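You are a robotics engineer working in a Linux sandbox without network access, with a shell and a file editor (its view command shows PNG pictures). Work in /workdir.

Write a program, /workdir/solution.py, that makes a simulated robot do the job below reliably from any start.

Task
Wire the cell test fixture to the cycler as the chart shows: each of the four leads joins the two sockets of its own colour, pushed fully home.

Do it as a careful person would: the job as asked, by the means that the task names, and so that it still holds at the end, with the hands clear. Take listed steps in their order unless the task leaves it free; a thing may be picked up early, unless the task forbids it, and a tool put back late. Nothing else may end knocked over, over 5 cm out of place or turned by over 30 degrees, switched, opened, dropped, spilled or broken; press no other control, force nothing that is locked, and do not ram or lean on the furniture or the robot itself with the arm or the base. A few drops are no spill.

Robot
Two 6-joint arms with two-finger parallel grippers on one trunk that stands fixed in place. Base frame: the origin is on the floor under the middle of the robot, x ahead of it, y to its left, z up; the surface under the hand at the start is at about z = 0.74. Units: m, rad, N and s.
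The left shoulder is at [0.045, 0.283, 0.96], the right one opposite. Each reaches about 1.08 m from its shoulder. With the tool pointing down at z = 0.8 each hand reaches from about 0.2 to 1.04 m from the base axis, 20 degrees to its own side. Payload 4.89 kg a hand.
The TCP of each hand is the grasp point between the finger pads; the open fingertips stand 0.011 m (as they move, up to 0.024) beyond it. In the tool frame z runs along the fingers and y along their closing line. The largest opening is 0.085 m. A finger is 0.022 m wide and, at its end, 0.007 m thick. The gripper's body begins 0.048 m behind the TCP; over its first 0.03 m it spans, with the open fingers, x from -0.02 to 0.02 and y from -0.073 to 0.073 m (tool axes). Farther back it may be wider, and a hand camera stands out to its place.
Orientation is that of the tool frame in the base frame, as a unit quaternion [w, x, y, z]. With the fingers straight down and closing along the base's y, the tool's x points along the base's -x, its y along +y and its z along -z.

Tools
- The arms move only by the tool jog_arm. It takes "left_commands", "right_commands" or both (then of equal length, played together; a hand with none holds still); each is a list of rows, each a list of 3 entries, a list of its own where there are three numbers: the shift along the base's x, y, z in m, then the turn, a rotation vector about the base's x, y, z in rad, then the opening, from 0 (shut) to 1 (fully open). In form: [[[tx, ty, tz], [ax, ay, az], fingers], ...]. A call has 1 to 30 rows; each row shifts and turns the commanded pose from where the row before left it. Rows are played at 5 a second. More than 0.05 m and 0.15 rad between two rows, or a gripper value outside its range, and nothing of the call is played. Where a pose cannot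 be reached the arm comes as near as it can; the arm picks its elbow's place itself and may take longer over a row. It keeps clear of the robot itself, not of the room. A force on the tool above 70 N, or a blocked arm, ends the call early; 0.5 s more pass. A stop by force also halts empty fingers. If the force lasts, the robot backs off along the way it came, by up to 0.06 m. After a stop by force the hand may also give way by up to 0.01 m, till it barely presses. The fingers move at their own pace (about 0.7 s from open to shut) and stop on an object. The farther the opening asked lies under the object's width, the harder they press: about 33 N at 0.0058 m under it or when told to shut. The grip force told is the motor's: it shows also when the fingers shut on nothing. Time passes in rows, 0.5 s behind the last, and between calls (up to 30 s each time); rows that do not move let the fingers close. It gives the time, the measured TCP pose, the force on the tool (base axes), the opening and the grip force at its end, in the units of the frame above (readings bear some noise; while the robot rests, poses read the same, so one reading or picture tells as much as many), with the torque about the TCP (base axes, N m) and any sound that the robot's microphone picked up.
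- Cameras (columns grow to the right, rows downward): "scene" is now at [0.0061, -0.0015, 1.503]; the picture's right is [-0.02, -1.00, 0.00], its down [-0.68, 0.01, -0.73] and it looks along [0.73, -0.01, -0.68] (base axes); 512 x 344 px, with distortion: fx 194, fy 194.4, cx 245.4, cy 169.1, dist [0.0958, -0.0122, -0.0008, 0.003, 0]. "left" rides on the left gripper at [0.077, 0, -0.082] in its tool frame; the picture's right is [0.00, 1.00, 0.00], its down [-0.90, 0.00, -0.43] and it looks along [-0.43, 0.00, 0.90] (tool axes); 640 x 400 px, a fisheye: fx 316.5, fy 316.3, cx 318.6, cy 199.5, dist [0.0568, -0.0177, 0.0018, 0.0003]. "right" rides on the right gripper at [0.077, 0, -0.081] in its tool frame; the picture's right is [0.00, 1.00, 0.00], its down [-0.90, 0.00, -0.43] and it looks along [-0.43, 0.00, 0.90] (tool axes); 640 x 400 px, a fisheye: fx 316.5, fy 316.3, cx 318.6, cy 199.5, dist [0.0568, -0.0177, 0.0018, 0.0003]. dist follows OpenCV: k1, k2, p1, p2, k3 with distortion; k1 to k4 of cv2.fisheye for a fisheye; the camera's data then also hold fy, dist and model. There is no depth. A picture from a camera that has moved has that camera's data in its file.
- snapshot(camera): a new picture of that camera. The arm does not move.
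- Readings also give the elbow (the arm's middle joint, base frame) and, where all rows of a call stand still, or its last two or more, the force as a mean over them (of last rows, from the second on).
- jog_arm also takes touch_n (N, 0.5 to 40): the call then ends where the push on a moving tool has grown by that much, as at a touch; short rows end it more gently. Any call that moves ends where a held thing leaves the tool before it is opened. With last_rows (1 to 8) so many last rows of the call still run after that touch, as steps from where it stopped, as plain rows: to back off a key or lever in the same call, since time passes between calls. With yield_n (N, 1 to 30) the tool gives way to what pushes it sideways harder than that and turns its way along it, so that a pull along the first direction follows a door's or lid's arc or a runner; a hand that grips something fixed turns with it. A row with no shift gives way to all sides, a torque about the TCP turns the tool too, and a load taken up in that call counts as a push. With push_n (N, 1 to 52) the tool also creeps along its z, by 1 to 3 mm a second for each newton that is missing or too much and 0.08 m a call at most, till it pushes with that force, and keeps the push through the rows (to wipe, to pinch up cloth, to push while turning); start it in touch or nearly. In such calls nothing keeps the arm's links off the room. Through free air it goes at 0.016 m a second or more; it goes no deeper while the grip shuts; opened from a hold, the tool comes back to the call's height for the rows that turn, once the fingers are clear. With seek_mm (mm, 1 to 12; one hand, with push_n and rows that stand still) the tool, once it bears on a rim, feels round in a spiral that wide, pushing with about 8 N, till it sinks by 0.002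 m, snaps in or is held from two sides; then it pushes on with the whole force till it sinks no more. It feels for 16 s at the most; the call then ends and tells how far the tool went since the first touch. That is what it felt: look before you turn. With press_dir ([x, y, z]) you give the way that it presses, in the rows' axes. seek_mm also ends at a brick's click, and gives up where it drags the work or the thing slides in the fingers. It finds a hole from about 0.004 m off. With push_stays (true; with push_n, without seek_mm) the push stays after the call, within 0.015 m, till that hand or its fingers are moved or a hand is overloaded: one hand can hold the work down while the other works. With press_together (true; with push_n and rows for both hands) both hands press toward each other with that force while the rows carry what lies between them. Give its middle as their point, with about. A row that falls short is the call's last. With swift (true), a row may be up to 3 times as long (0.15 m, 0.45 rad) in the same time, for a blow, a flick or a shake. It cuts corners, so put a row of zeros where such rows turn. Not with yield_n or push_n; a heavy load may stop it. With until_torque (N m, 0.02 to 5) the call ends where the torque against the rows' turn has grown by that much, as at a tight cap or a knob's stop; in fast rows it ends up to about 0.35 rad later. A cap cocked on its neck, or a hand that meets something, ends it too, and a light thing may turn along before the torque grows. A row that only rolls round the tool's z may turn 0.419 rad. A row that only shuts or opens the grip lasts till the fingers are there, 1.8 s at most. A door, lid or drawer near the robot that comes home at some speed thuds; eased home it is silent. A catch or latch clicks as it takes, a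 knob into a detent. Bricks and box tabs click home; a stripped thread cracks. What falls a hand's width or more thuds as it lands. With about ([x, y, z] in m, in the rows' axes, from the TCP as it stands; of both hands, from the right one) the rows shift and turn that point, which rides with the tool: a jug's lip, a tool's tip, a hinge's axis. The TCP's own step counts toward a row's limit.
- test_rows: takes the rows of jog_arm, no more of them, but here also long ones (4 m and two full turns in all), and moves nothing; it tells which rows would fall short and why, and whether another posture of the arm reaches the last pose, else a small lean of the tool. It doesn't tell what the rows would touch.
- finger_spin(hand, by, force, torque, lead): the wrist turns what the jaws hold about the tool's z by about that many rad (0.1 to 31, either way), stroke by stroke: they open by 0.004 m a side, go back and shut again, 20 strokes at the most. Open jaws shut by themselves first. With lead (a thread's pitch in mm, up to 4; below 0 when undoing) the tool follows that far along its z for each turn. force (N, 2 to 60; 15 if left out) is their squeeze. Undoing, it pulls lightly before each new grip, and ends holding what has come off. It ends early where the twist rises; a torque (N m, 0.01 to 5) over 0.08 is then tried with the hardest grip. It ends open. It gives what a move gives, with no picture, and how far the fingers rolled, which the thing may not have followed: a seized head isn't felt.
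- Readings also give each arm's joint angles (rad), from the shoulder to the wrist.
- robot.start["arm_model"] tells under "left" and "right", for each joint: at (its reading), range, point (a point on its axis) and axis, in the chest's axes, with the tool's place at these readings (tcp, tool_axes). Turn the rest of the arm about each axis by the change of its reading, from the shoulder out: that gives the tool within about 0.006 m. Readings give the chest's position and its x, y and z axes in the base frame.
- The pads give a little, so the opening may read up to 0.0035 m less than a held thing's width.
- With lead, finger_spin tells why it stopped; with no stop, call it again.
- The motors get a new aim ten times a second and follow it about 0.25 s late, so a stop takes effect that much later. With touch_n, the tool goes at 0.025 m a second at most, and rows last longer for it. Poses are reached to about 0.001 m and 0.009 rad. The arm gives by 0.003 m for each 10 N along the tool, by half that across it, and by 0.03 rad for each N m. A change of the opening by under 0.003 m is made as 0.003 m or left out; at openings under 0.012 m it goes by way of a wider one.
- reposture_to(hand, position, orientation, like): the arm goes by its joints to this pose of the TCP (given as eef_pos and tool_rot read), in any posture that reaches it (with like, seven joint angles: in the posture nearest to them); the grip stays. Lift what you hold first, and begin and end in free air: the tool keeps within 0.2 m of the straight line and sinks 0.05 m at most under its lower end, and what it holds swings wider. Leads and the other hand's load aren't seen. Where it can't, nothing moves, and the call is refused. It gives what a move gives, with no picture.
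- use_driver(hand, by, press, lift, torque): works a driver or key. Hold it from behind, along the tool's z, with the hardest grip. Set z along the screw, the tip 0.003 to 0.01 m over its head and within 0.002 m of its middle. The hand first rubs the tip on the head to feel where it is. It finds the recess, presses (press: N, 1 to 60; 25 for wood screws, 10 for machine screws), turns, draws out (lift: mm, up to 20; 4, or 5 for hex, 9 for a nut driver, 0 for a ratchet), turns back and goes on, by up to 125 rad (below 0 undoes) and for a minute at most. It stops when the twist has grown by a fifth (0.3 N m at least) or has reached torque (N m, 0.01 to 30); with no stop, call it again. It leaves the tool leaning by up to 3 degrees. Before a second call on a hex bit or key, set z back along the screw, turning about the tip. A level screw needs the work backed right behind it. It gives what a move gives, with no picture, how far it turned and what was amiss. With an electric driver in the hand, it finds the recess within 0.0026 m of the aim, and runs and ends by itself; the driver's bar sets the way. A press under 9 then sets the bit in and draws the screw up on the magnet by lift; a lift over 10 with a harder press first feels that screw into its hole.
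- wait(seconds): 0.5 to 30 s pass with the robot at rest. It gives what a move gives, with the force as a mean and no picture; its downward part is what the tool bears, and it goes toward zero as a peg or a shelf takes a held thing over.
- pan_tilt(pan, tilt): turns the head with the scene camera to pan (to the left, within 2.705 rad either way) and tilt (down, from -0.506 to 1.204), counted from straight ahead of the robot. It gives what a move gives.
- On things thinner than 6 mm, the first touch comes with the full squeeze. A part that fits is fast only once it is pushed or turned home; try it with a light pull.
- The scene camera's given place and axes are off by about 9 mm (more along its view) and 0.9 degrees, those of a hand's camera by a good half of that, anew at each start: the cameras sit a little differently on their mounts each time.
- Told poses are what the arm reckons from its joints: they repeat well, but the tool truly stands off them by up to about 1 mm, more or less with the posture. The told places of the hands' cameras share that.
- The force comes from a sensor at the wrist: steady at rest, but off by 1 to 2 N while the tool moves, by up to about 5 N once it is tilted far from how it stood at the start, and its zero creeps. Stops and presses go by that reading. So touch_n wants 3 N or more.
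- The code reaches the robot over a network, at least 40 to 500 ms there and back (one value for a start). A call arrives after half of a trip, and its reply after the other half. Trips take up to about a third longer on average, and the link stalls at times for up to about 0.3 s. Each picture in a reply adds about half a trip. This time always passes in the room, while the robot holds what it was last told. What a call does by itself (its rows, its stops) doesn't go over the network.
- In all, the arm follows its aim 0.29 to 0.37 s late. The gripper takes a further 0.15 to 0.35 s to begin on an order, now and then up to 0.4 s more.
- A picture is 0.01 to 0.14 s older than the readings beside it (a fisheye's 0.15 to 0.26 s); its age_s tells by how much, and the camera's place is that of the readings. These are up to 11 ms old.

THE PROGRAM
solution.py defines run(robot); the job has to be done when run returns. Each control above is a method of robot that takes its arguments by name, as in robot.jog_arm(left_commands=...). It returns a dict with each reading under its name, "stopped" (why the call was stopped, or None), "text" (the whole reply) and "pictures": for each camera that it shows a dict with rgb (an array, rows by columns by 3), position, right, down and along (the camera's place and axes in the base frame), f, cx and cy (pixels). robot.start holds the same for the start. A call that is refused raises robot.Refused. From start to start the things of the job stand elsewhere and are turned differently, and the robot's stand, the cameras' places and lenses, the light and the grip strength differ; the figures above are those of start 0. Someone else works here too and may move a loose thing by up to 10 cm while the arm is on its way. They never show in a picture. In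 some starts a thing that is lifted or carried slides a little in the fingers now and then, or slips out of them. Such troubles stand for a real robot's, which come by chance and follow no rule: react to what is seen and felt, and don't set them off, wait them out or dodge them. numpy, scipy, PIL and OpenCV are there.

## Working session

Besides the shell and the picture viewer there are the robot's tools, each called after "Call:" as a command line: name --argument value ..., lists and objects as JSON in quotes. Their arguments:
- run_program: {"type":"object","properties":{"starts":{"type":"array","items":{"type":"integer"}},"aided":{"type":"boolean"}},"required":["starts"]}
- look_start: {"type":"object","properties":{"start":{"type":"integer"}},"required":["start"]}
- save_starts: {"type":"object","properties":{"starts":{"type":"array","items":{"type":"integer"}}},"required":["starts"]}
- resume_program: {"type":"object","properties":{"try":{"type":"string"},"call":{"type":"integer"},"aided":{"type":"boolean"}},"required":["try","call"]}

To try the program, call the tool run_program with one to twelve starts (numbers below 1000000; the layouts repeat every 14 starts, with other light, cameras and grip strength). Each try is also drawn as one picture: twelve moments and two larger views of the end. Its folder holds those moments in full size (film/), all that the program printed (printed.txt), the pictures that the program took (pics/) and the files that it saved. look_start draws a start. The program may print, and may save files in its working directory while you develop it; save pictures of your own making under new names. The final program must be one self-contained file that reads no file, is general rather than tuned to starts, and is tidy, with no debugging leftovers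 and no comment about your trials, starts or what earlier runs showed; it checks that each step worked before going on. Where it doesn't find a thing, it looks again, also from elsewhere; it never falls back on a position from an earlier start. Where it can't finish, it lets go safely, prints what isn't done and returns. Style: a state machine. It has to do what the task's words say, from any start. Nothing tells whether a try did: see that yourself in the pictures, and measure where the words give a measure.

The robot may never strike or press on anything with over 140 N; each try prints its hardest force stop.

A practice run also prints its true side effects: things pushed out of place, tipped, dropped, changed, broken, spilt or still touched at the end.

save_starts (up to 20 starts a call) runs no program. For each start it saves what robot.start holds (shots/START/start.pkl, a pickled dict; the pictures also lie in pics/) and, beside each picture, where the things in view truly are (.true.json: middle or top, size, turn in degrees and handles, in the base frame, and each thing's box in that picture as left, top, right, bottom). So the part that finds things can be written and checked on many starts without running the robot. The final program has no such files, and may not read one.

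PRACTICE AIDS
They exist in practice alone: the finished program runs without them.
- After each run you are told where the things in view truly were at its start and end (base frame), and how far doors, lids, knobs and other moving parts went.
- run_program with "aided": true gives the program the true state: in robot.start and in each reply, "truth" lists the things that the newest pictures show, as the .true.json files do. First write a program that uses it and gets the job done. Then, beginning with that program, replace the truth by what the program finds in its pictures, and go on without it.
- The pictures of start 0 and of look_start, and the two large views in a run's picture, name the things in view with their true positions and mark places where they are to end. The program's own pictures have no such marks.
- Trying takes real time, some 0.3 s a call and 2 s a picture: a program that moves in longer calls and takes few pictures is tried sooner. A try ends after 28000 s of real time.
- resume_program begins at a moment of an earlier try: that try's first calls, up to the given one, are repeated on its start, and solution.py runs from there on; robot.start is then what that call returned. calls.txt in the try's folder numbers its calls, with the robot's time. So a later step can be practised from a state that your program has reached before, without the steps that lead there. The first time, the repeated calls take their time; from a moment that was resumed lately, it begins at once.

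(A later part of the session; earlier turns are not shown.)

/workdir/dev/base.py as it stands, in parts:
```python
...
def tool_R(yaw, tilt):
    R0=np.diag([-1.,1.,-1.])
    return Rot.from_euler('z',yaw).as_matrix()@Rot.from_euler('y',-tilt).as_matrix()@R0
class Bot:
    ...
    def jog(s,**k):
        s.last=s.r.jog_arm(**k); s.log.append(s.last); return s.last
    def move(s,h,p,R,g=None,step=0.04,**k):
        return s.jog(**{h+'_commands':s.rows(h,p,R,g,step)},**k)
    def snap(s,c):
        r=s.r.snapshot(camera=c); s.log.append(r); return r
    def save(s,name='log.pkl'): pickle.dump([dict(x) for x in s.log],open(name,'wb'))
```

```bash
cd /workdir/runs/002_start0; ls . pics film; cat calls.txt | cut -c1-200 | head -8; head -48 printed.txt | cut -c1-600
```

```text
.:
calls.txt
film
film.png
log.pkl
pics
printed.txt
solution.py

film:
00_0s.png
01_7s.png
02_7s.png
03_13s.png
04_13s.png
05_19s.png
06_19s.png
07_24s.png
08_24s.png
09_32s.png
10_32s.png
11_35s.png

pics:
000_left.json
000_left.png
000_right.json
000_right.png
000_scene.json
000_scene.png
002_left.json
002_left.png
004_left.json
004_left.png
006_left.json
006_left.png
009_left.json
009_left.png
011_left.json
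011_left.png
013_left.json
013_left.png
016_left.json
016_left.png
020_right.json
020_right.png
022_right.json
022_right.png
024_right.json
024_right.png
032_left.json
032_left.png
1 1.9 s jog_arm
2 2.0 s snapshot
3 3.4 s jog_arm
4 3.5 s snapshot
5 4.7 s jog_arm
6 4.8 s snapshot
7 6.6 s jog_arm
8 6.7 s snapshot
clock: 1.9
left_eef_pos: [0.6999, 0.1699, 0.8799]
left_tool_rot: [0.174, 0.0, 0.985, 0.0]
left_force: [-0.7, 0.1, 0.1]
left_torque: [-0.03, -0.1, 0.01]
left_finger_gap: 0.0344
left_gripper_force: 0.1
left_joint angles: [0.201, 0.506, 0.0, 1.78, 2.63, 1.639, 0.188]
left_elbow: [0.261, 0.372, 1.332]
right_eef_pos: [0.5537, -0.2371, 1.0521]
right_tool_rot: [0.0, 0.0, 1.0, 0.0]
right_force: [-0.1, -0.2, -0.1]
right_torque: [0.03, -0.02, 0.01]
right_finger_gap: 0.0851
right_gripper_force: 0.1
right_joint angles: [0.098, 0.065, 0.0, 1.738, 1.803, 1.571, 0.098]
right_elbow: [0.0871, -0.4101, 1.3839]
left joints allow a turn about the tool's z of: [3.142, -2.793]
chest position: [0.0002, -0.0001, 0.96]
chest axes: [[1.0, 0.0, -0.0001], [0.0, 1.0, 0.0], [0.0001, 0.0, 1.0]]
head pan, tilt: [-0.016, 0.752] dict_keys(['stopped', 'text', 'clock', 'left_eef_pos', 'left_tool_rot', 'left_force', 'left_torque', 'left_finger_gap', 'left_gripper_force', 'left_joint angles', 'left_elbow', 'right_eef_pos', 'right_tool_rot', 'right_force', 'right_torque', 'right_finger_gap', 'right_gripper_force', 'right_joint angles', 'right_elbow', "left joints allow a turn about the tool's z of", 'chest position', 'chest axes', 'head pan, tilt', 'pictures']) dict_keys([])
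taken dict_keys(['stopped', 'text', 'taken', 'pictures'])
clock: 3.4
left_eef_pos: [0.7603, 0.1494, 0.8099]
left_tool_rot: [0.174, 0.0, 0.985, 0.0]
left_force: [-0.6, -0.9, 1.0]
left_torque: [0.11, -0.02, 0.05]
left_finger_gap: 0.0344
left_gripper_force: 0.2
left_joint angles: [0.213, 0.733, 0.0, 1.606, 2.679, 1.644, 0.201]
left_elbow: [0.3361, 0.3529, 1.2761]
right_eef_pos: [0.5537, -0.2372, 1.0521]
right_tool_rot: [0.0, 0.0, 1.0, 0.0]
right_force: [-0.3, 0.1, -0.2]
right_torque: [-0.01, -0.04, -0.01]
right_finger_gap: 0.0851
right_gripper_force: 0.1
right_joint angles: [0.098, 0.065, 0.0, 1.738, 1.803, 1.571, 0.098]
right_elbow: [0.0871, -0.4101, 1.3839]
left joints allow a turn about the tool's z of: [3.142, -2.793]
chest position: [0.0002, -0.0001, 0.96]
chest axes: [[1.0, 0.0, -0.0001], [0.0, 1.0, 0.0], [0.0001, 0.0, 1.0]]
head pan, tilt: [-0.016, 0.752]
clock: 25.1
left_eef_pos: [0.6055, 0.3, 0.9494]
left_tool_rot: [-0.001, -0.001, 1.0, -0.002]
left_force: [-1.1, -0.4, -0.2]
left_torque: [0.05, -0.14, 0.0]
```

View /workdir/runs/002_start0/film.png

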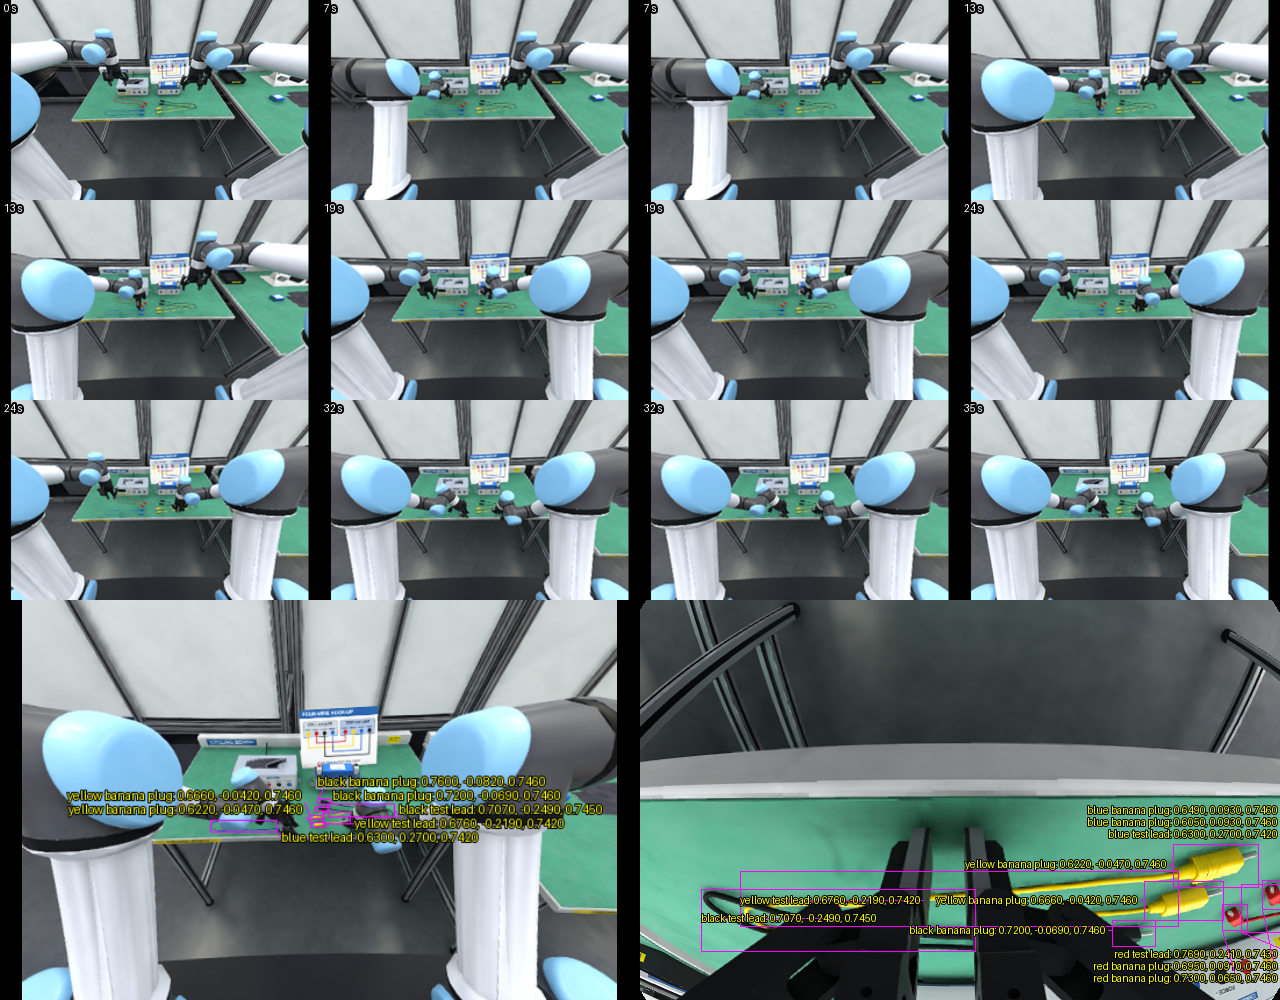

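```bash
cd /workdir; cat > dev/mont.py <<'EOF'
import sys,cv2,numpy as np,os
# usage: mont.py out cols scale files...
out,cols,sc=sys.argv[1],int(sys.argv[2]),float(sys.argv[3]); ims=[]
for f in sys.argv[4:]:
    im=cv2.imread(f); im=cv2.resize(im,(int(640*sc),int(400*sc)),interpolation=cv2.INTER_AREA if sc<1 else cv2.INTER_CUBIC)
    cv2.putText(im,os.path.basename(f)[:-4],(30,15),0,0.5,(0,255,255),1); ims.append(im)
while len(ims)%cols: ims.append(ims[0]*0)
cv2.imwrite(out,np.vstack([np.hstack(ims[i:i+cols]) for i in range(0,len(ims),cols)]))
EOF
P=runs/002_start0/pics; python3 dev/mont.py view/a.png 2 1 $P/002_left.png $P/004_left.png $P/006_left.png $P/009_left.png $P/013_left.png $P/016_left.png $P/022_right.png $P/032_left.png
```

```text
(no output)
```

View /workdir/view/a.png

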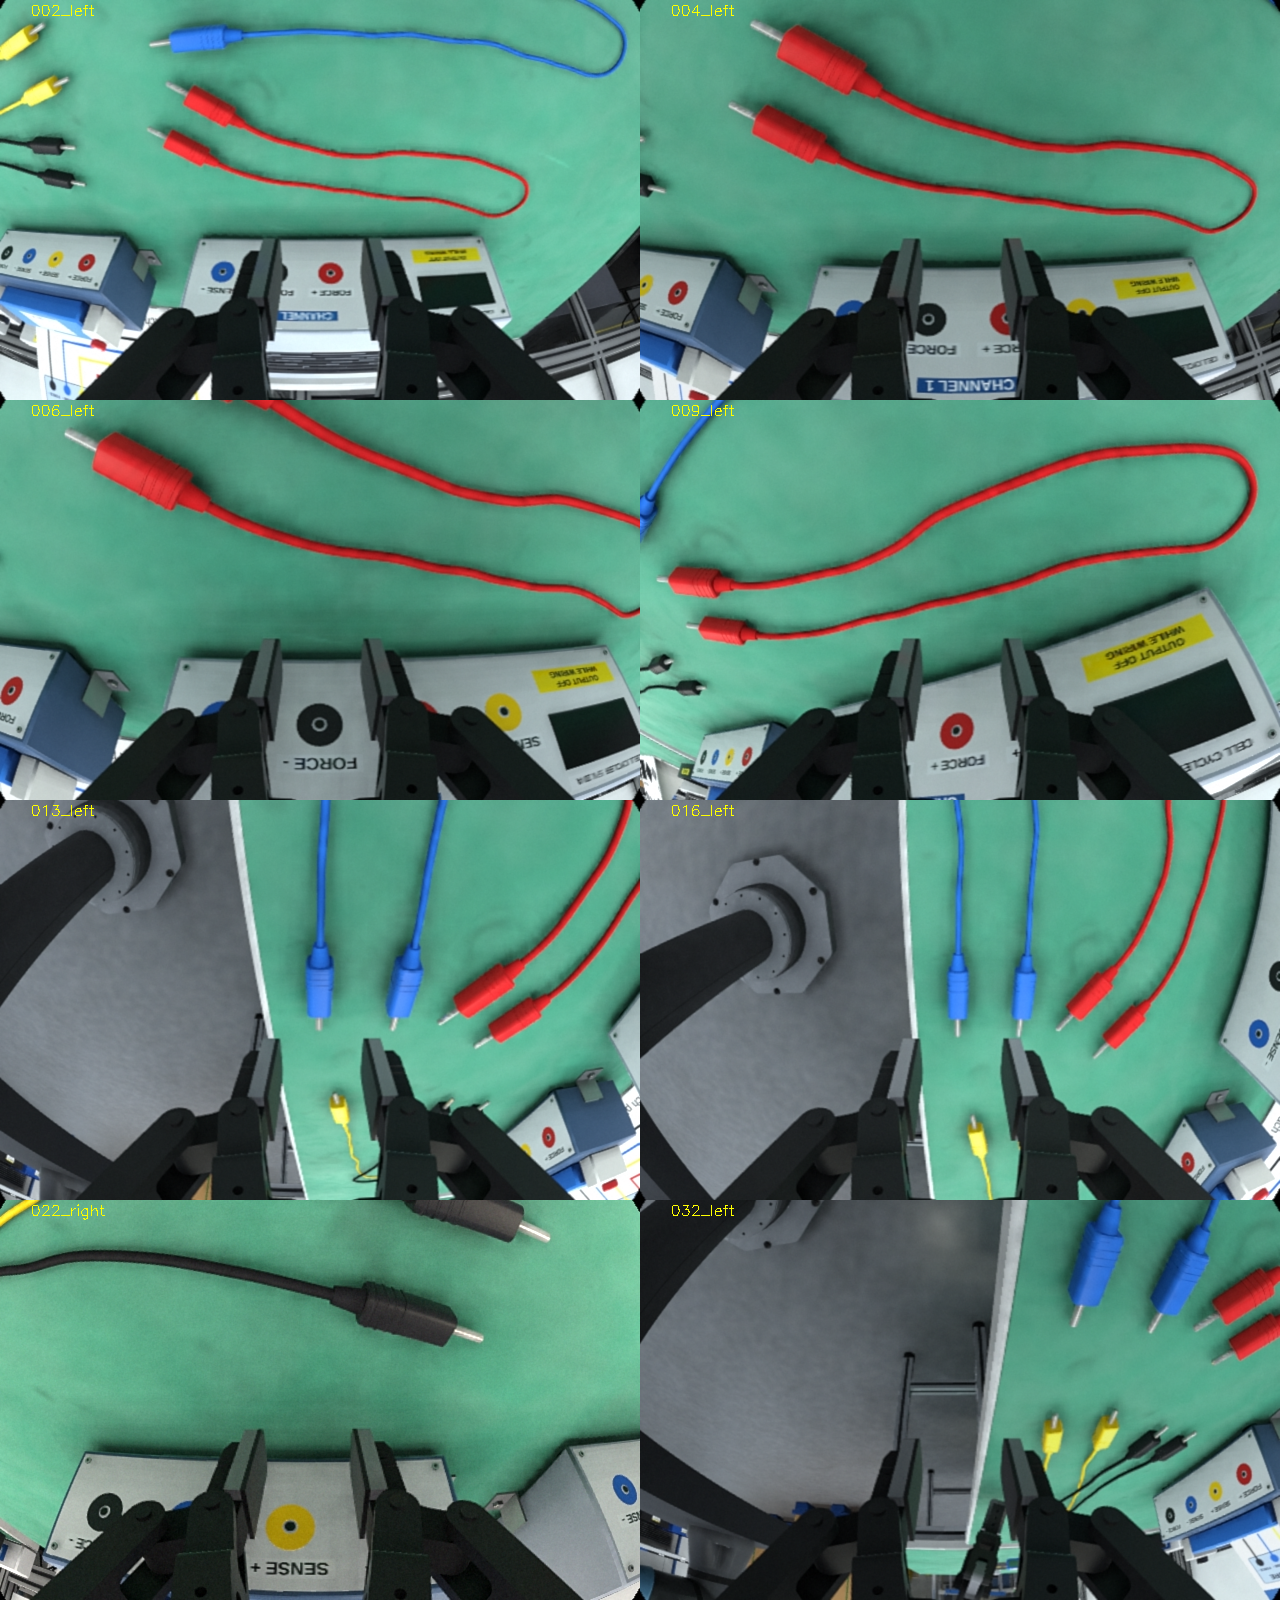

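```bash
cd /workdir; cat > dev/cam.py <<'EOF'
import numpy as np, cv2, json
class Cam:
    def __init__(s,d,rgb=None):
        s.p=np.array(d['position'],float); R=np.array([d['right'],d['down'],d['along']],float).T
        u,_,vt=np.linalg.svd(R); s.R=u@vt
        s.f,s.fy,s.cx,s.cy=d['f'],d['fy'],d['cx'],d['cy']; s.k=np.array(d['dist'],float); s.rgb=rgb
    def proj(s,P):
        q=(np.asarray(P,float)-s.p)@s.R; r=np.hypot(q[...,0],q[...,1])+1e-12; t=np.arctan2(r,q[...,2]); t2=t*t; k=s.k
        td=t*(1+t2*(k[0]+t2*(k[1]+t2*(k[2]+t2*k[3]))))
        return np.stack([s.cx+s.f*td*q[...,0]/r,s.cy+s.fy*td*q[...,1]/r],-1)
    def ray(s,uv):
        uv=np.asarray(uv,float); x=(uv[...,0]-s.cx)/s.f; y=(uv[...,1]-s.cy)/s.fy; td=np.hypot(x,y)+1e-12; t=td.copy(); k=s.k
        for _ in range(8):
            t2=t*t; t=td/(1+t2*(k[0]+t2*(k[1]+t2*(k[2]+t2*k[3]))))
        return np.stack([np.sin(t)*x/td,np.sin(t)*y/td,np.cos(t)],-1)@s.R.T
    def onz(s,uv,z):
        d=s.ray(uv); return s.p+d*((z-s.p[2])/d[...,2])[...,None]
def load(f):
    return Cam(json.load(open(f[:-4]+'.json')),cv2.imread(f)[...,::-1].copy())
def tri(obs):
    A=np.zeros((3,3));b=np.zeros(3)
    for c,uv in obs:
        d=c.ray(uv);M=np.eye(3)-np.outer(d,d);A+=M;b+=M@c.p
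    P=np.linalg.solve(A,b); return P,[np.round(c.proj(P)-uv,1) for c,uv in obs]
def warp(c,o,ex,ey,w,h,res):
    u,v=np.meshgrid((np.arange(w)-w/2+.5)*res,(np.arange(h)-h/2+.5)*res)
    uv=c.proj(np.array(o)+u[...,None]*np.array(ex)+v[...,None]*np.array(ey)).astype(np.float32)
    return cv2.remap(c.rgb,uv[...,0],uv[...,1],cv2.INTER_CUBIC)
EOF
cat > dev/t1.py <<'EOF'
from cam import *
P='../runs/002_start0/pics/'
c={n:load(P+f'{n:03d}_left.png') for n in [0,2,4,6,9,11,13,16,32]}
print('black',tri([(c[4],(288,319)),(c[6],(319.5,324)),(c[0],(256,287))]))
print('red',tri([(c[2],(330.5,273)),(c[9],(317,330)),(c[4],(367,318)),(c[0],(289,288))]))
print('blue',tri([(c[2],(222.5,272)),(c[16],(618,233))]))
print('yel',tri([(c[6],(503,312)),(c[0],(322,288))]))
print('fixred',tri([(c[2],(87,263)),(c[4],(37,293)),(c[6],(12,290)),(c[13],(548,337)),(c[16],(548,362)),(c[32],(604,274))]))
r={n:load(P+f'{n:03d}_right.png') for n in [0,20,22,24]}
print('fixyel',tri([(r[22],(290,326)),(r[0],(383,311))]))
print('fixblack',tri([(r[22],(104,311)),(r[0],(319,313))]))
ims=[]
a=np.radians(143); ex=np.array([-np.sin(a),np.cos(a),0]); ey=np.array([ex[1],-ex[0],0])
for cc,o,ex in [(c[6],[0.73,0.065,0.7465],[0.6,-0.8,0]),(c[16],[0.605,0.093,0.7465],[0,-1,0]),(r[22],[0.76,-0.082,0.7465],[0.259,0.966,0]),(c[4],[0.695,0.091,0.7465],[0.6,-0.8,0])]:
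    ex=np.array(ex)*np.array([-1,1,1]) if ex[0] else np.array(ex)
    if ex[1]>0: ex[0]*=-1
    im=warp(cc,o,ex,[ex[1],-ex[0],0],800,250,0.0001)
    for k in range(-40,41,5): cv2.line(im,(400+k*10,0),(400+k*10,12 if k%10 else 25),(255,255,255))
    cv2.line(im,(0,125),(800,125),(255,255,255))
    ims.append(im)
cv2.imwrite('../view/a.png',np.vstack(ims)[...,::-1])
EOF
cd dev; python3 t1.py
```

```text
black (array([0.83953478, 0.13130574, 0.7839118 ]), [array([ 0.3, -0.9]), array([1.5, 0.4]), array([-0.6,  0.2])])
red (array([0.84400928, 0.18065207, 0.78180444]), [array([ 0.2, -0.4]), array([-2.2, -1.1]), array([ 2. , -0.8]), array([-0.3,  1.2])])
blue (array([0.79685312, 0.09902886, 0.81044636]), [array([ 0.5, -1.1]), array([0.9, 1.1])])
yel (array([0.84394312, 0.22903577, 0.78069255]), [array([ 1.9, -2.5]), array([-0.7,  0.9])])
fixred (array([ 0.84900782, -0.08391518,  0.77938483]), [array([-2.6, -1.2]), array([-1.1, -2.8]), array([-3. , -1.6]), array([ 3.2, -1.4]), array([1.9, 1.5]), array([ 2.1, -2. ])])
fixyel (array([ 0.83978403, -0.13579826,  0.78325156]), [array([-2.5, -1.9]), array([0.8, 0.5])])
fixblack (array([ 0.84207395, -0.2366442 ,  0.78291313]), [array([-1.1, -2.1]), array([0.4, 0.7])])
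```

View /workdir/view/a.png

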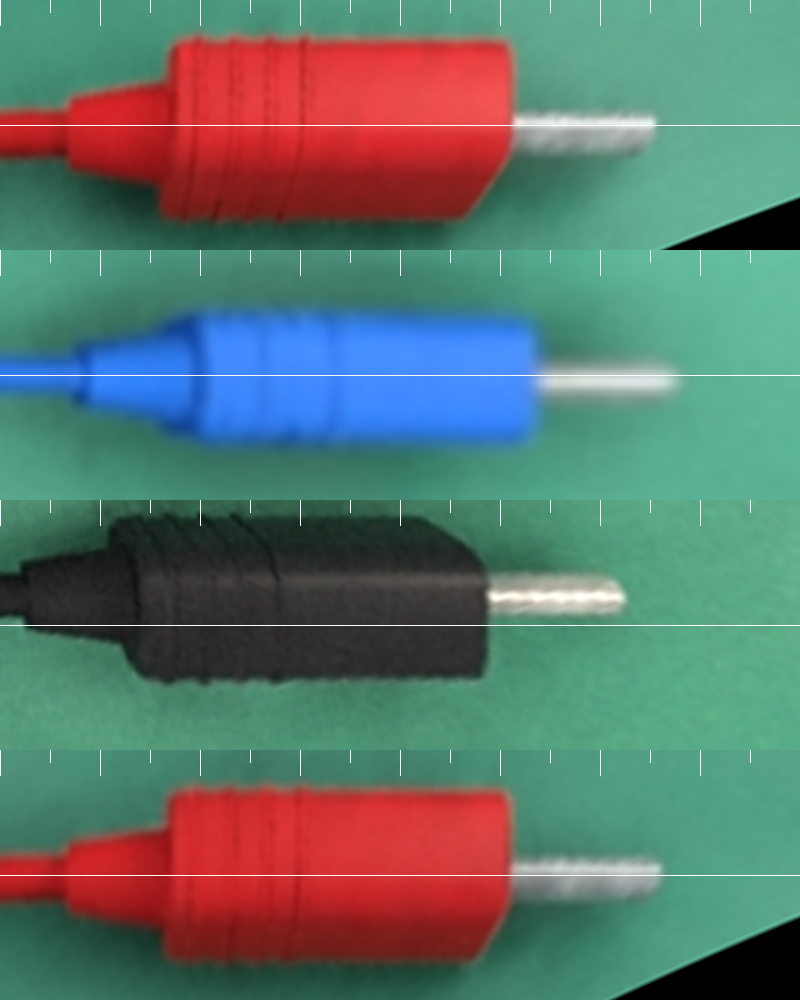

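```bash
cd /workdir; cat dev/base.py > solution.py; cat >> solution.py <<'EOF'
def brief(r,h): print(r['clock'],r[h+'_eef_pos'],r[h+'_tool_rot'],r[h+'_force'],r[h+'_torque'],r[h+'_finger_gap'],r[h+'_gripper_force'],r['stopped'],[l for l in r['text'].split('\n') if l.split(':')[0] not in r])
def run(robot):
    b=Bot(robot); D=np.radians; T=D(15); h='left'
    yaw=D(143+90); ax=np.array([np.cos(yaw),np.sin(yaw),0]); c=np.array([0.73,0.065,0.746])
    R=tool_R(yaw,T); g=c-0.007*ax
    tcp=g-0.0195*R[:,2]
    b.move(h,tcp+[0,0,0.06],R,0.35); b.snap(h)
    brief(b.move(h,tcp+[0,0,0.004],R,step=0.02),h)
    brief(b.move(h,tcp,R,step=0.002,touch_n=4),h); b.snap(h)
    b.open[h]=0; brief(b.jog(left_commands=[[[0,0,0],[0,0,0],0]]),h); b.snap(h)
    brief(b.move(h,tcp+[0,0,0.07],R,step=0.02),h); b.snap(h)
    R=tool_R(0,T); S=np.array([0.842,0.181,0.782]); ax=np.array([1.,0,0])
    tcp=S-0.0365*ax-0.0195*R[:,2]
    brief(b.move(h,tcp-0.05*ax+[0,0,0.03],R,step=0.02),h); b.snap(h)
    brief(b.move(h,tcp-0.02*ax,R,step=0.02),h); b.snap(h)
    b.move('right',[0.78,0.0,0.82],tool_R(D(80),D(30)),1); b.snap('right')
    brief(b.move(h,tcp-0.006*ax,R,step=0.02),h); b.snap(h); b.snap('right')
    brief(b.move(h,tcp+0.02*ax,R,step=0.002,touch_n=4),h); b.snap(h); b.snap('right')
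    b.save()
EOF
```

```text
(no output)
```

Call:
run_program --starts '[0]'

```text
start 0: the program ran to its end; ended at 23 s after 21 calls; force stops 0; side effects: cc red lead b is still touched; picture: runs/003_start0/film.png
truly, at the start (base frame, m): blue test lead middle [0.63, 0.27, 0.742]; blue banana plug middle [0.605, 0.093, 0.746], turned 179.0 degrees; blue banana plug middle [0.649, 0.093, 0.746], turned 179.0 degrees; red test lead middle [0.769, 0.241, 0.743]; red banana plug middle [0.695, 0.091, 0.746], turned 143.0 degrees; red banana plug middle [0.73, 0.065, 0.746], turned 143.0 degrees; yellow test lead middle [0.676, -0.219, 0.742]; yellow banana plug middle [0.622, -0.047, 0.746], turned 10.0 degrees; yellow banana plug middle [0.666, -0.042, 0.746], turned 9.0 degrees; black test lead middle [0.707, -0.249, 0.745]; black banana plug middle [0.72, -0.069, 0.746], turned -9.0 degrees; black banana plug middle [0.76, -0.082, 0.746], turned -15.0 degrees
truly, at the end (base frame, m): blue test lead middle [0.63, 0.27, 0.742]; blue banana plug middle [0.605, 0.093, 0.746], turned 179.0 degrees; blue banana plug middle [0.649, 0.093, 0.746], turned 179.0 degrees; red test lead middle [0.741, 0.258, 0.75]; red banana plug middle [0.695, 0.092, 0.746], turned 146.0 degrees; red banana plug middle [0.815, 0.181, 0.782], turned -90.0 degrees; yellow test lead middle [0.676, -0.219, 0.742]; yellow banana plug middle [0.622, -0.047, 0.746], turned 10.0 degrees; yellow banana plug middle [0.666, -0.042, 0.746], turned 9.0 degrees; black test lead middle [0.707, -0.249, 0.745]; black banana plug middle [0.72, -0.069, 0.746], turned -9.0 degrees; black banana plug middle [0.76, -0.082, 0.746], turned -15.0 degrees; wiring chart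 middle [1.143, -0.184, 0.873], turned -86.0 degrees
6.0 [0.7371, 0.0742, 0.7687] [0.058, 0.887, 0.444, -0.116] [-1.0, 0.1, -0.9] [-0.05, -0.09, 0.04] 0.0301 0.1 None []
7.2 [0.7369, 0.0745, 0.7654] [0.058, 0.889, 0.44, -0.116] [-0.8, -0.1, 0.4] [-0.02, -0.07, 0.02] 0.0304 0.2 None []
8.7 [0.737, 0.0747, 0.7661] [0.06, 0.888, 0.44, -0.118] [-0.9, 0.5, 2.0] [-0.04, 0.04, 0.02] 0.0128 32.9 None []
10.4 [0.7376, 0.075, 0.8337] [0.055, 0.887, 0.443, -0.118] [0.1, 0.1, -2.1] [-0.06, 0.08, -0.02] 0.0128 33.1 None []
15.1 [0.7506, 0.1811, 0.8302] [0.131, 0.001, 0.991, 0.002] [-1.1, -0.5, 0.0] [0.07, -0.15, 0.02] 0.0131 33.1 None []
16.5 [0.7809, 0.181, 0.8003] [0.13, 0.001, 0.992, 0.002] [-1.2, -0.4, 0.4] [0.05, -0.14, 0.04] 0.0131 32.9 None []
21.1 [0.7944, 0.1807, 0.8011] [0.13, 0.0, 0.992, -0.003] [-1.6, -0.8, -0.4] [0.09, -0.23, 0.03] 0.0131 32.9 None []
23.1 [0.8016, 0.1807, 0.8016] [0.13, 0.0, 0.992, -0.003] [-1.8, -1.0, 0.2] [0.1, -0.07, 0.02] 0.0131 32.6 stopped in row 6 (left hand): the force on the tool changed by as much as was asked; the commanded pose now lies on the row's line, as far along as the tool got []
```

```bash
cd /workdir; P=runs/003_start0/pics; ls $P/*.png | xargs -n1 basename | tr '\n' ' '; F=($(ls $P/*.png | tail -n +4)); python3 dev/mont.py view/a.png 2 1 ${F[1]} ${F[2]} ${F[3]} ${F[4]} ${F[5]} ${F[6]} ${F[9]} ${F[10]}
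```

```text
000_left.png 000_right.png 000_scene.png 002_left.png 006_left.png 008_left.png 010_left.png 013_left.png 015_left.png 017_right.png 020_left.png 021_right.png 023_left.png 024_right.png 
```

View /workdir/view/a.png

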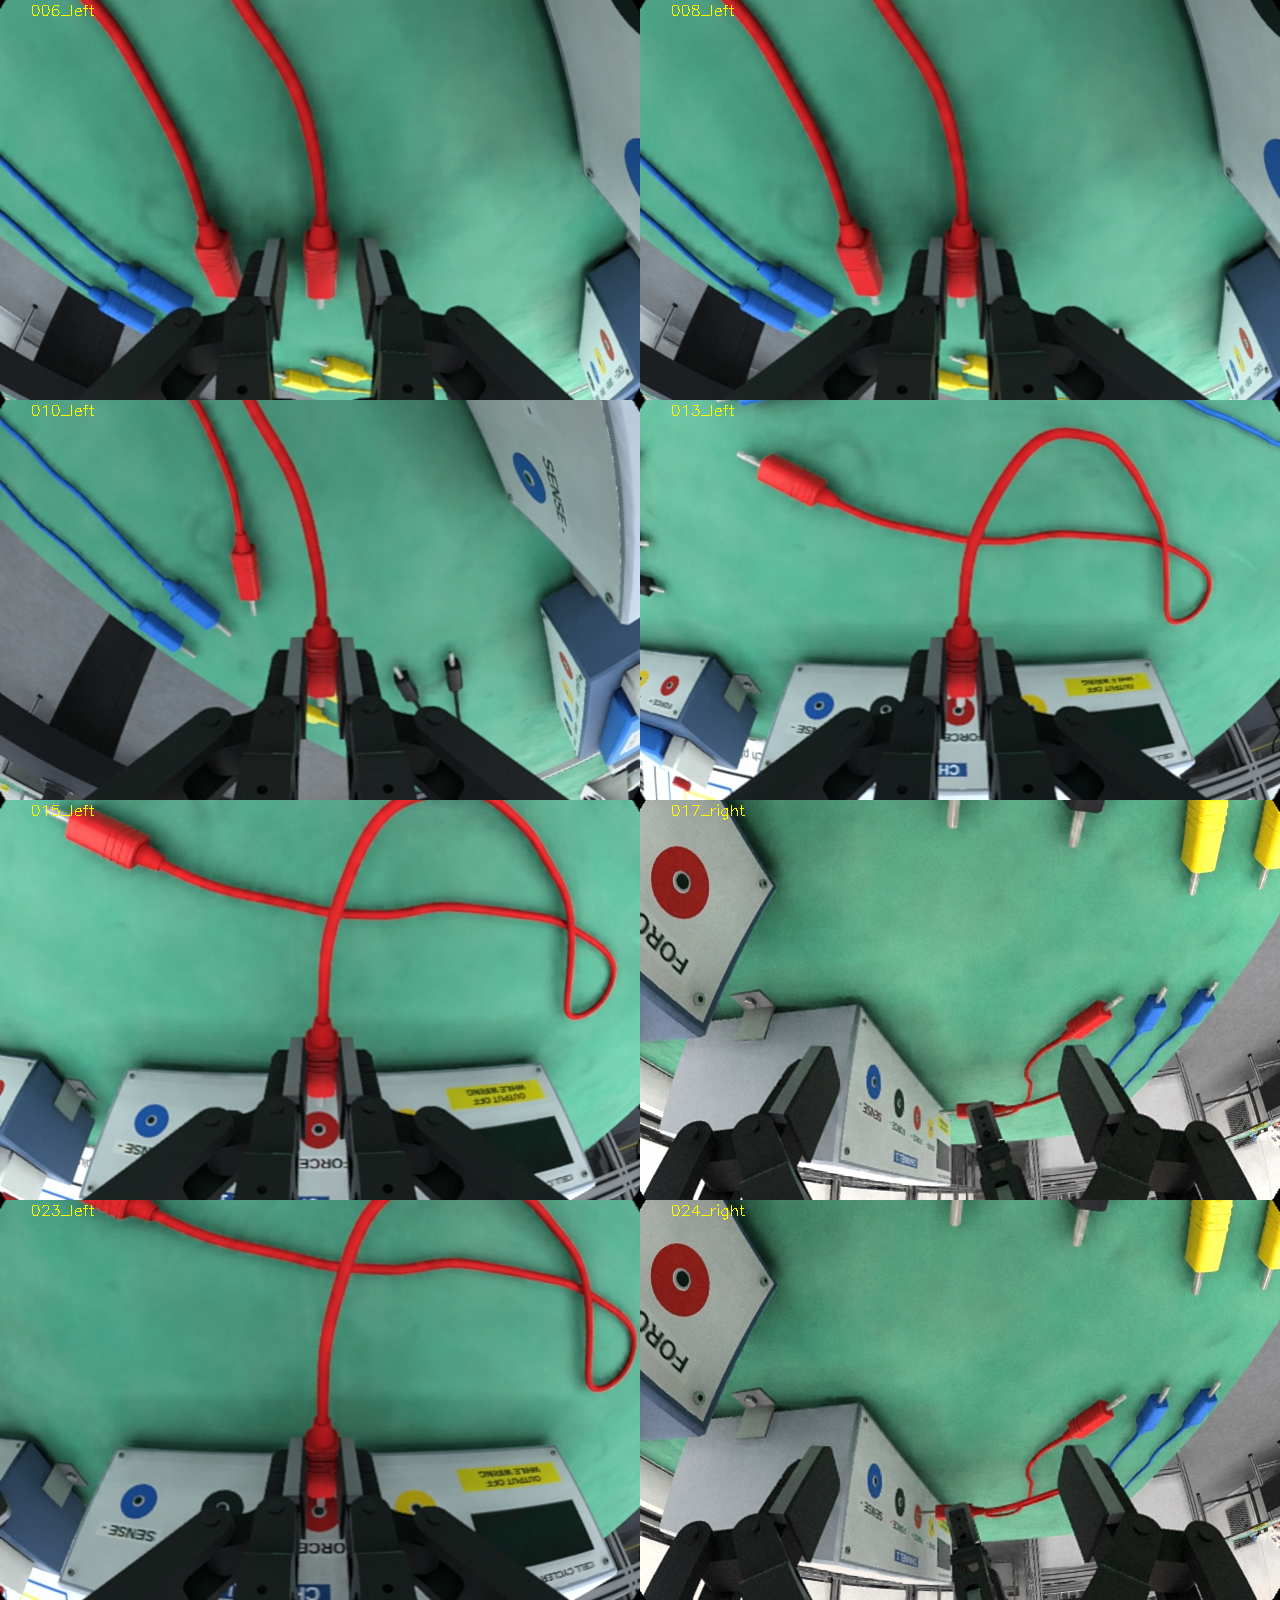

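```bash
cd /workdir; cat > dev/crop.py <<'EOF'
import sys,cv2,numpy as np,os
# usage: crop.py out cols scale x0 y0 x1 y1 files...
out,cols,sc=sys.argv[1],int(sys.argv[2]),float(sys.argv[3]); x0,y0,x1,y1=map(int,sys.argv[4:8]); ims=[]
for f in sys.argv[8:]:
    im=cv2.imread(f)[y0:y1,x0:x1]; im=cv2.resize(im,None,fx=sc,fy=sc,interpolation=cv2.INTER_CUBIC)
    cv2.putText(im,os.path.basename(f)[:-4],(3,12),0,0.4,(0,255,255),1); ims.append(im)
while len(ims)%cols: ims.append(ims[0]*0)
cv2.imwrite(out,np.vstack([np.hstack(ims[i:i+cols]) for i in range(0,len(ims),cols)]))
EOF
P=runs/003_start0/pics; python3 dev/crop.py view/a.png 5 4 285 205 355 360 $P/006_left.png $P/008_left.png $P/015_left.png $P/020_left.png $P/023_left.png; tail -4 runs/003_start0/calls.txt
cat dev/base.py > solution.py; cat >> solution.py <<'EOF'
def brief(r,h): print(r['clock'],r[h+'_eef_pos'],r[h+'_tool_rot'],r[h+'_force'],r[h+'_torque'],r[h+'_finger_gap'],r[h+'_gripper_force'],r['stopped'],[l for l in r['text'].split('\n') if l.split(':')[0] not in r])
def run(robot):
    b=Bot(robot); D=np.radians; T=D(15); h='left'; b.open[h]=0
    brief(b.jog(left_commands=[[[0,0,0],[0,0,0],0]]*2),h)
    for i in range(14):
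        r=b.jog(left_commands=[[[0.002,0,0],[0,0,0],0],[[0,0,0],[0,0,0],0],[[0,0,0],[0,0,0],0]]); brief(r,h)
        if abs(r['left_force'][0])>48: break
    b.snap(h); b.snap('right')
    b.save()
EOF
```

```text
18 21.3 s snapshot
19 23.1 s jog_arm
20 23.2 s snapshot
21 23.3 s snapshot
```

View /workdir/view/a.png

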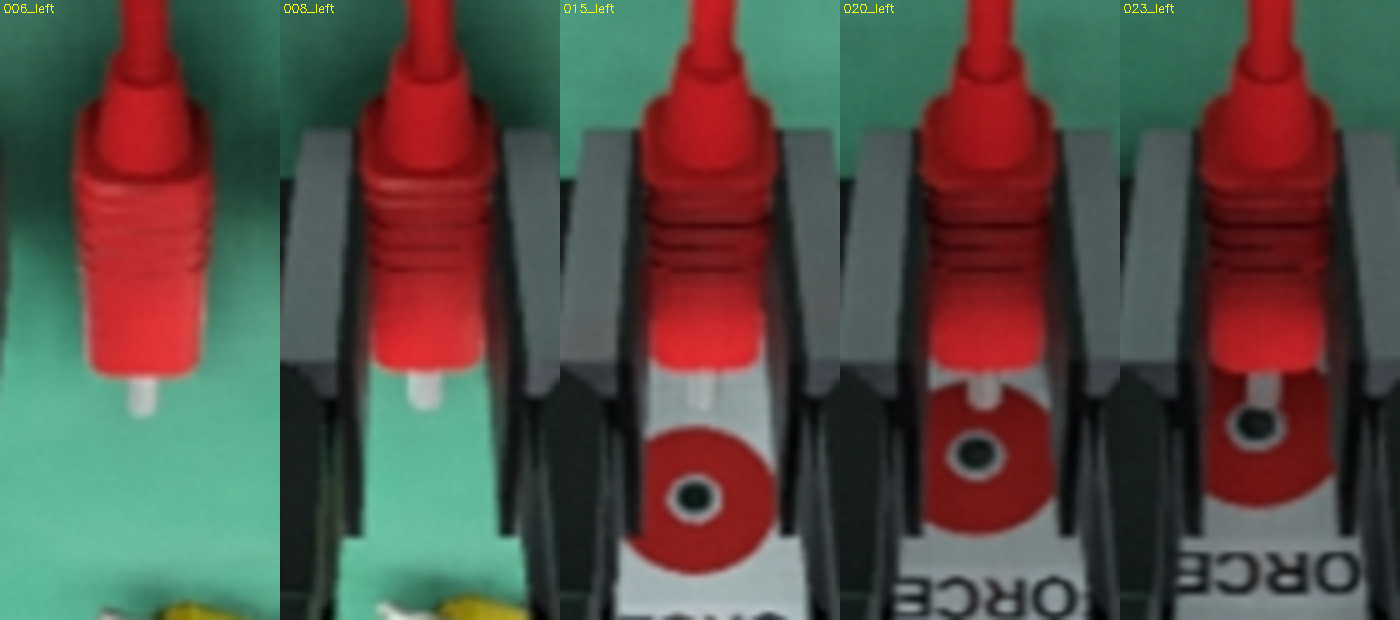

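Call:
resume_program --try "003_start0" --call 19

```text
start 0: the program ran to its end; ended at 44 s after 17 calls; force stops 0; side effects: cc red lead b is still touched; picture: runs/004_start0/film.png
truly, at the start (base frame, m): blue test lead middle [0.63, 0.27, 0.742]; blue banana plug middle [0.605, 0.093, 0.746], turned 179.0 degrees; blue banana plug middle [0.649, 0.093, 0.746], turned 179.0 degrees; red test lead middle [0.769, 0.241, 0.743]; red banana plug middle [0.695, 0.091, 0.746], turned 143.0 degrees; red banana plug middle [0.73, 0.065, 0.746], turned 143.0 degrees; yellow test lead middle [0.676, -0.219, 0.742]; yellow banana plug middle [0.622, -0.047, 0.746], turned 10.0 degrees; yellow banana plug middle [0.666, -0.042, 0.746], turned 9.0 degrees; black test lead middle [0.707, -0.249, 0.745]; black banana plug middle [0.72, -0.069, 0.746], turned -9.0 degrees; black banana plug middle [0.76, -0.082, 0.746], turned -15.0 degrees
truly, at the end (base frame, m): blue test lead middle [0.63, 0.27, 0.742]; blue banana plug middle [0.605, 0.093, 0.746], turned 179.0 degrees; blue banana plug middle [0.649, 0.093, 0.746], turned 179.0 degrees; red test lead middle [0.74, 0.258, 0.745]; red banana plug middle [0.695, 0.092, 0.746], turned 146.0 degrees; red banana plug middle [0.816, 0.181, 0.775], turned -90.0 degrees; yellow test lead middle [0.676, -0.219, 0.742]; yellow banana plug middle [0.622, -0.047, 0.746], turned 10.0 degrees; yellow banana plug middle [0.666, -0.042, 0.746], turned 9.0 degrees; black test lead middle [0.707, -0.249, 0.745]; black banana plug middle [0.72, -0.069, 0.746], turned -9.0 degrees; black banana plug middle [0.76, -0.082, 0.746], turned -15.0 degrees; wiring chart middle [1.143, -0.184, 0.873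], turned -86.0 degrees
24.3 [0.8013, 0.1809, 0.8019] [0.13, 0.0, 0.992, -0.003] [-1.2, -1.4, 0.0] [0.17, -0.12, 0.04] 0.0128 33.2 None []
25.6 [0.8013, 0.1809, 0.802] [0.128, 0.0, 0.992, -0.002] [-7.7, -0.3, 1.4] [0.12, -0.07, 0.05] 0.0128 33.3 None []
27.0 [0.8014, 0.1808, 0.8022] [0.125, -0.001, 0.992, -0.002] [-13.4, 0.3, 2.8] [0.14, 0.04, 0.09] 0.0128 32.9 None []
28.3 [0.8015, 0.1807, 0.8023] [0.125, -0.001, 0.992, -0.002] [-20.3, 1.2, 5.4] [0.12, 0.05, 0.11] 0.0128 33.2 None []
29.7 [0.8017, 0.1807, 0.8024] [0.123, 0.0, 0.992, -0.003] [-26.6, -0.2, 6.4] [0.15, 0.11, 0.08] 0.0128 32.6 None []
31.1 [0.8018, 0.1806, 0.8026] [0.119, 0.0, 0.993, -0.002] [-33.8, 0.6, 7.2] [0.12, 0.19, 0.1] 0.0128 32.5 None []
32.4 [0.8024, 0.1805, 0.8016] [0.117, 0.0, 0.993, -0.002] [-37.7, 0.9, 6.4] [0.17, 0.35, 0.09] 0.0128 32.3 None []
33.8 [0.8028, 0.1805, 0.8011] [0.114, 0.0, 0.993, -0.002] [-39.8, 1.5, 6.3] [0.11, 0.46, 0.08] 0.0128 32.7 None []
35.1 [0.8047, 0.1805, 0.7989] [0.112, 0.0, 0.994, -0.002] [-40.1, 1.2, 2.9] [0.13, 0.41, 0.08] 0.0128 32.8 None []
36.5 [0.8059, 0.1804, 0.7977] [0.111, 0.0, 0.994, -0.002] [-42.5, 1.5, 1.1] [0.15, 0.56, 0.09] 0.0128 32.9 None []
37.8 [0.8078, 0.1804, 0.797] [0.109, 0.0, 0.994, -0.002] [-43.5, 2.0, -1.6] [0.08, 0.55, 0.07] 0.0128 32.7 None []
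39.2 [0.8092, 0.1805, 0.7964] [0.108, 0.001, 0.994, -0.002] [-43.4, 1.6, -3.3] [0.12, 0.58, 0.08] 0.0128 33.0 None []
40.5 [0.811, 0.1802, 0.7956] [0.108, 0.001, 0.994, -0.002] [-43.4, 1.6, -3.6] [0.12, 0.54, 0.07] 0.0128 32.5 None []
41.9 [0.8137, 0.1805, 0.7948] [0.108, 0.001, 0.994, -0.002] [-43.2, 1.6, -4.2] [0.11, 0.52, 0.07] 0.0128 32.9 None []
43.2 [0.8151, 0.1803, 0.794] [0.108, 0.001, 0.994, -0.002] [-42.2, 2.2, -6.5] [0.03, 0.54, 0.05] 0.0128 33.0 None []
```

```bash
cd /workdir; cat dev/base.py > solution.py; cat >> solution.py <<'EOF'
def brief(r,h): print(r['clock'],r[h+'_eef_pos'],r[h+'_force'],r[h+'_torque'],r[h+'_finger_gap'],r['stopped'],[l for l in r['text'].split('\n') if l.split(':')[0] not in r])
def run(robot):
    b=Bot(robot); D=np.radians; T=D(15); h='left'; b.open[h]=0
    Z=[[0,0,0],[0,0,0],0]
    brief(b.jog(left_commands=[[[-0.003,0,0],[0,0,0],0],[[0,-0.0007,0.003],[0,0,0],0]]),h); b.snap(h)
    for i in range(18):
        r=b.jog(left_commands=[[[0.002,0,0],[0,0,0],0],Z,Z]); brief(r,h)
        if i in (1,5): b.snap(h)
        if abs(r['left_force'][0])>34: break
    b.snap(h); b.snap('right')
    b.save()
EOF
```

```text
(no output)
```

Call:
resume_program --try "003_start0" --call 19

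```text
start 0: the program ran to its end; ended at 45 s after 21 calls; force stops 0; side effects: cc red lead b is still touched; picture: runs/005_start0/film.png
truly, at the start (base frame, m): blue test lead middle [0.63, 0.27, 0.742]; blue banana plug middle [0.605, 0.093, 0.746], turned 179.0 degrees; blue banana plug middle [0.649, 0.093, 0.746], turned 179.0 degrees; red test lead middle [0.769, 0.241, 0.743]; red banana plug middle [0.695, 0.091, 0.746], turned 143.0 degrees; red banana plug middle [0.73, 0.065, 0.746], turned 143.0 degrees; yellow test lead middle [0.676, -0.219, 0.742]; yellow banana plug middle [0.622, -0.047, 0.746], turned 10.0 degrees; yellow banana plug middle [0.666, -0.042, 0.746], turned 9.0 degrees; black test lead middle [0.707, -0.249, 0.745]; black banana plug middle [0.72, -0.069, 0.746], turned -9.0 degrees; black banana plug middle [0.76, -0.082, 0.746], turned -15.0 degrees
truly, at the end (base frame, m): blue test lead middle [0.63, 0.27, 0.742]; blue banana plug middle [0.605, 0.093, 0.746], turned 179.0 degrees; blue banana plug middle [0.649, 0.093, 0.746], turned 179.0 degrees; red test lead middle [0.744, 0.258, 0.751]; red banana plug middle [0.695, 0.092, 0.746], turned 146.0 degrees; red banana plug middle [0.832, 0.18, 0.786], turned -90.0 degrees; yellow test lead middle [0.676, -0.219, 0.742]; yellow banana plug middle [0.622, -0.047, 0.746], turned 10.0 degrees; yellow banana plug middle [0.666, -0.042, 0.746], turned 9.0 degrees; black test lead middle [0.707, -0.249, 0.745]; black banana plug middle [0.72, -0.069, 0.746], turned -9.0 degrees; black banana plug middle [0.76, -0.082, 0.746], turned -15.0 degrees; wiring chart middle [1.143, -0.184, 0.873], turned -86.0 degrees
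24.3 [0.7984, 0.18, 0.8046] [-1.0, -1.3, 0.0] [0.18, -0.15, 0.02] 0.0128 None []
25.8 [0.8006, 0.1802, 0.8043] [-0.6, -1.3, -0.2] [0.16, -0.09, 0.04] 0.0128 None []
27.1 [0.8022, 0.1801, 0.8044] [-2.7, -1.2, 0.3] [0.13, -0.09, 0.04] 0.0128 None []
28.6 [0.8028, 0.18, 0.8049] [-5.8, -0.6, 1.7] [0.07, -0.02, 0.01] 0.0128 None []
30.0 [0.8029, 0.18, 0.805] [-10.7, 0.3, 3.3] [0.07, 0.02, 0.05] 0.0128 None []
31.3 [0.8078, 0.1797, 0.8057] [-4.8, -0.6, 1.7] [0.02, -0.19, 0.0] 0.0128 None []
32.7 [0.8091, 0.18, 0.8055] [-5.1, -2.9, 2.1] [0.1, -0.23, -0.02] 0.0128 None []
34.2 [0.8112, 0.1799, 0.8054] [-4.9, -3.0, 2.9] [0.08, -0.23, -0.04] 0.0128 None []
35.6 [0.8127, 0.1798, 0.8055] [-8.3, -2.4, 3.9] [0.04, -0.22, -0.04] 0.0128 None []
36.9 [0.8142, 0.1798, 0.8056] [-11.5, -2.3, 3.7] [0.09, -0.16, -0.01] 0.0128 None []
38.3 [0.8153, 0.1799, 0.8055] [-11.8, -1.8, 3.6] [0.03, -0.16, -0.03] 0.0128 None []
39.6 [0.8174, 0.1797, 0.8056] [-11.4, -2.4, 3.2] [0.13, -0.1, 0.0] 0.0128 None []
41.0 [0.8182, 0.1796, 0.8058] [-16.1, -1.8, 4.0] [0.09, -0.1, 0.05] 0.0128 None []
42.4 [0.8182, 0.1795, 0.8058] [-21.3, -1.0, 5.0] [0.07, -0.09, 0.06] 0.0128 None []
43.7 [0.8183, 0.1795, 0.8059] [-27.9, -0.4, 6.0] [0.12, 0.01, 0.08] 0.0128 None []
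45.1 [0.8186, 0.1794, 0.8059] [-34.2, 0.4, 6.5] [0.15, 0.23, 0.08] 0.0128 None []
```

```bash
cd /workdir; P=runs/005_start0/pics; ls $P/*.png | xargs -n1 basename | tr '\n' ' '; F=($(ls $P/*left.png | tail -n 4));  python3 dev/crop.py view/a.png 4 4 285 205 355 340 ${F[@]}; python3 dev/crop.py view/b.png 1 4 220 250 500 400 $(ls $P/*right.png | tail -n 1); python3 -c "
import cv2,numpy as np
cv2.imwrite('view/a.png',np.vstack([cv2.imread('view/a.png'),cv2.imread('view/b.png')]))"
```

```text
026_left.png 030_left.png 036_left.png 048_left.png 049_right.png 
```

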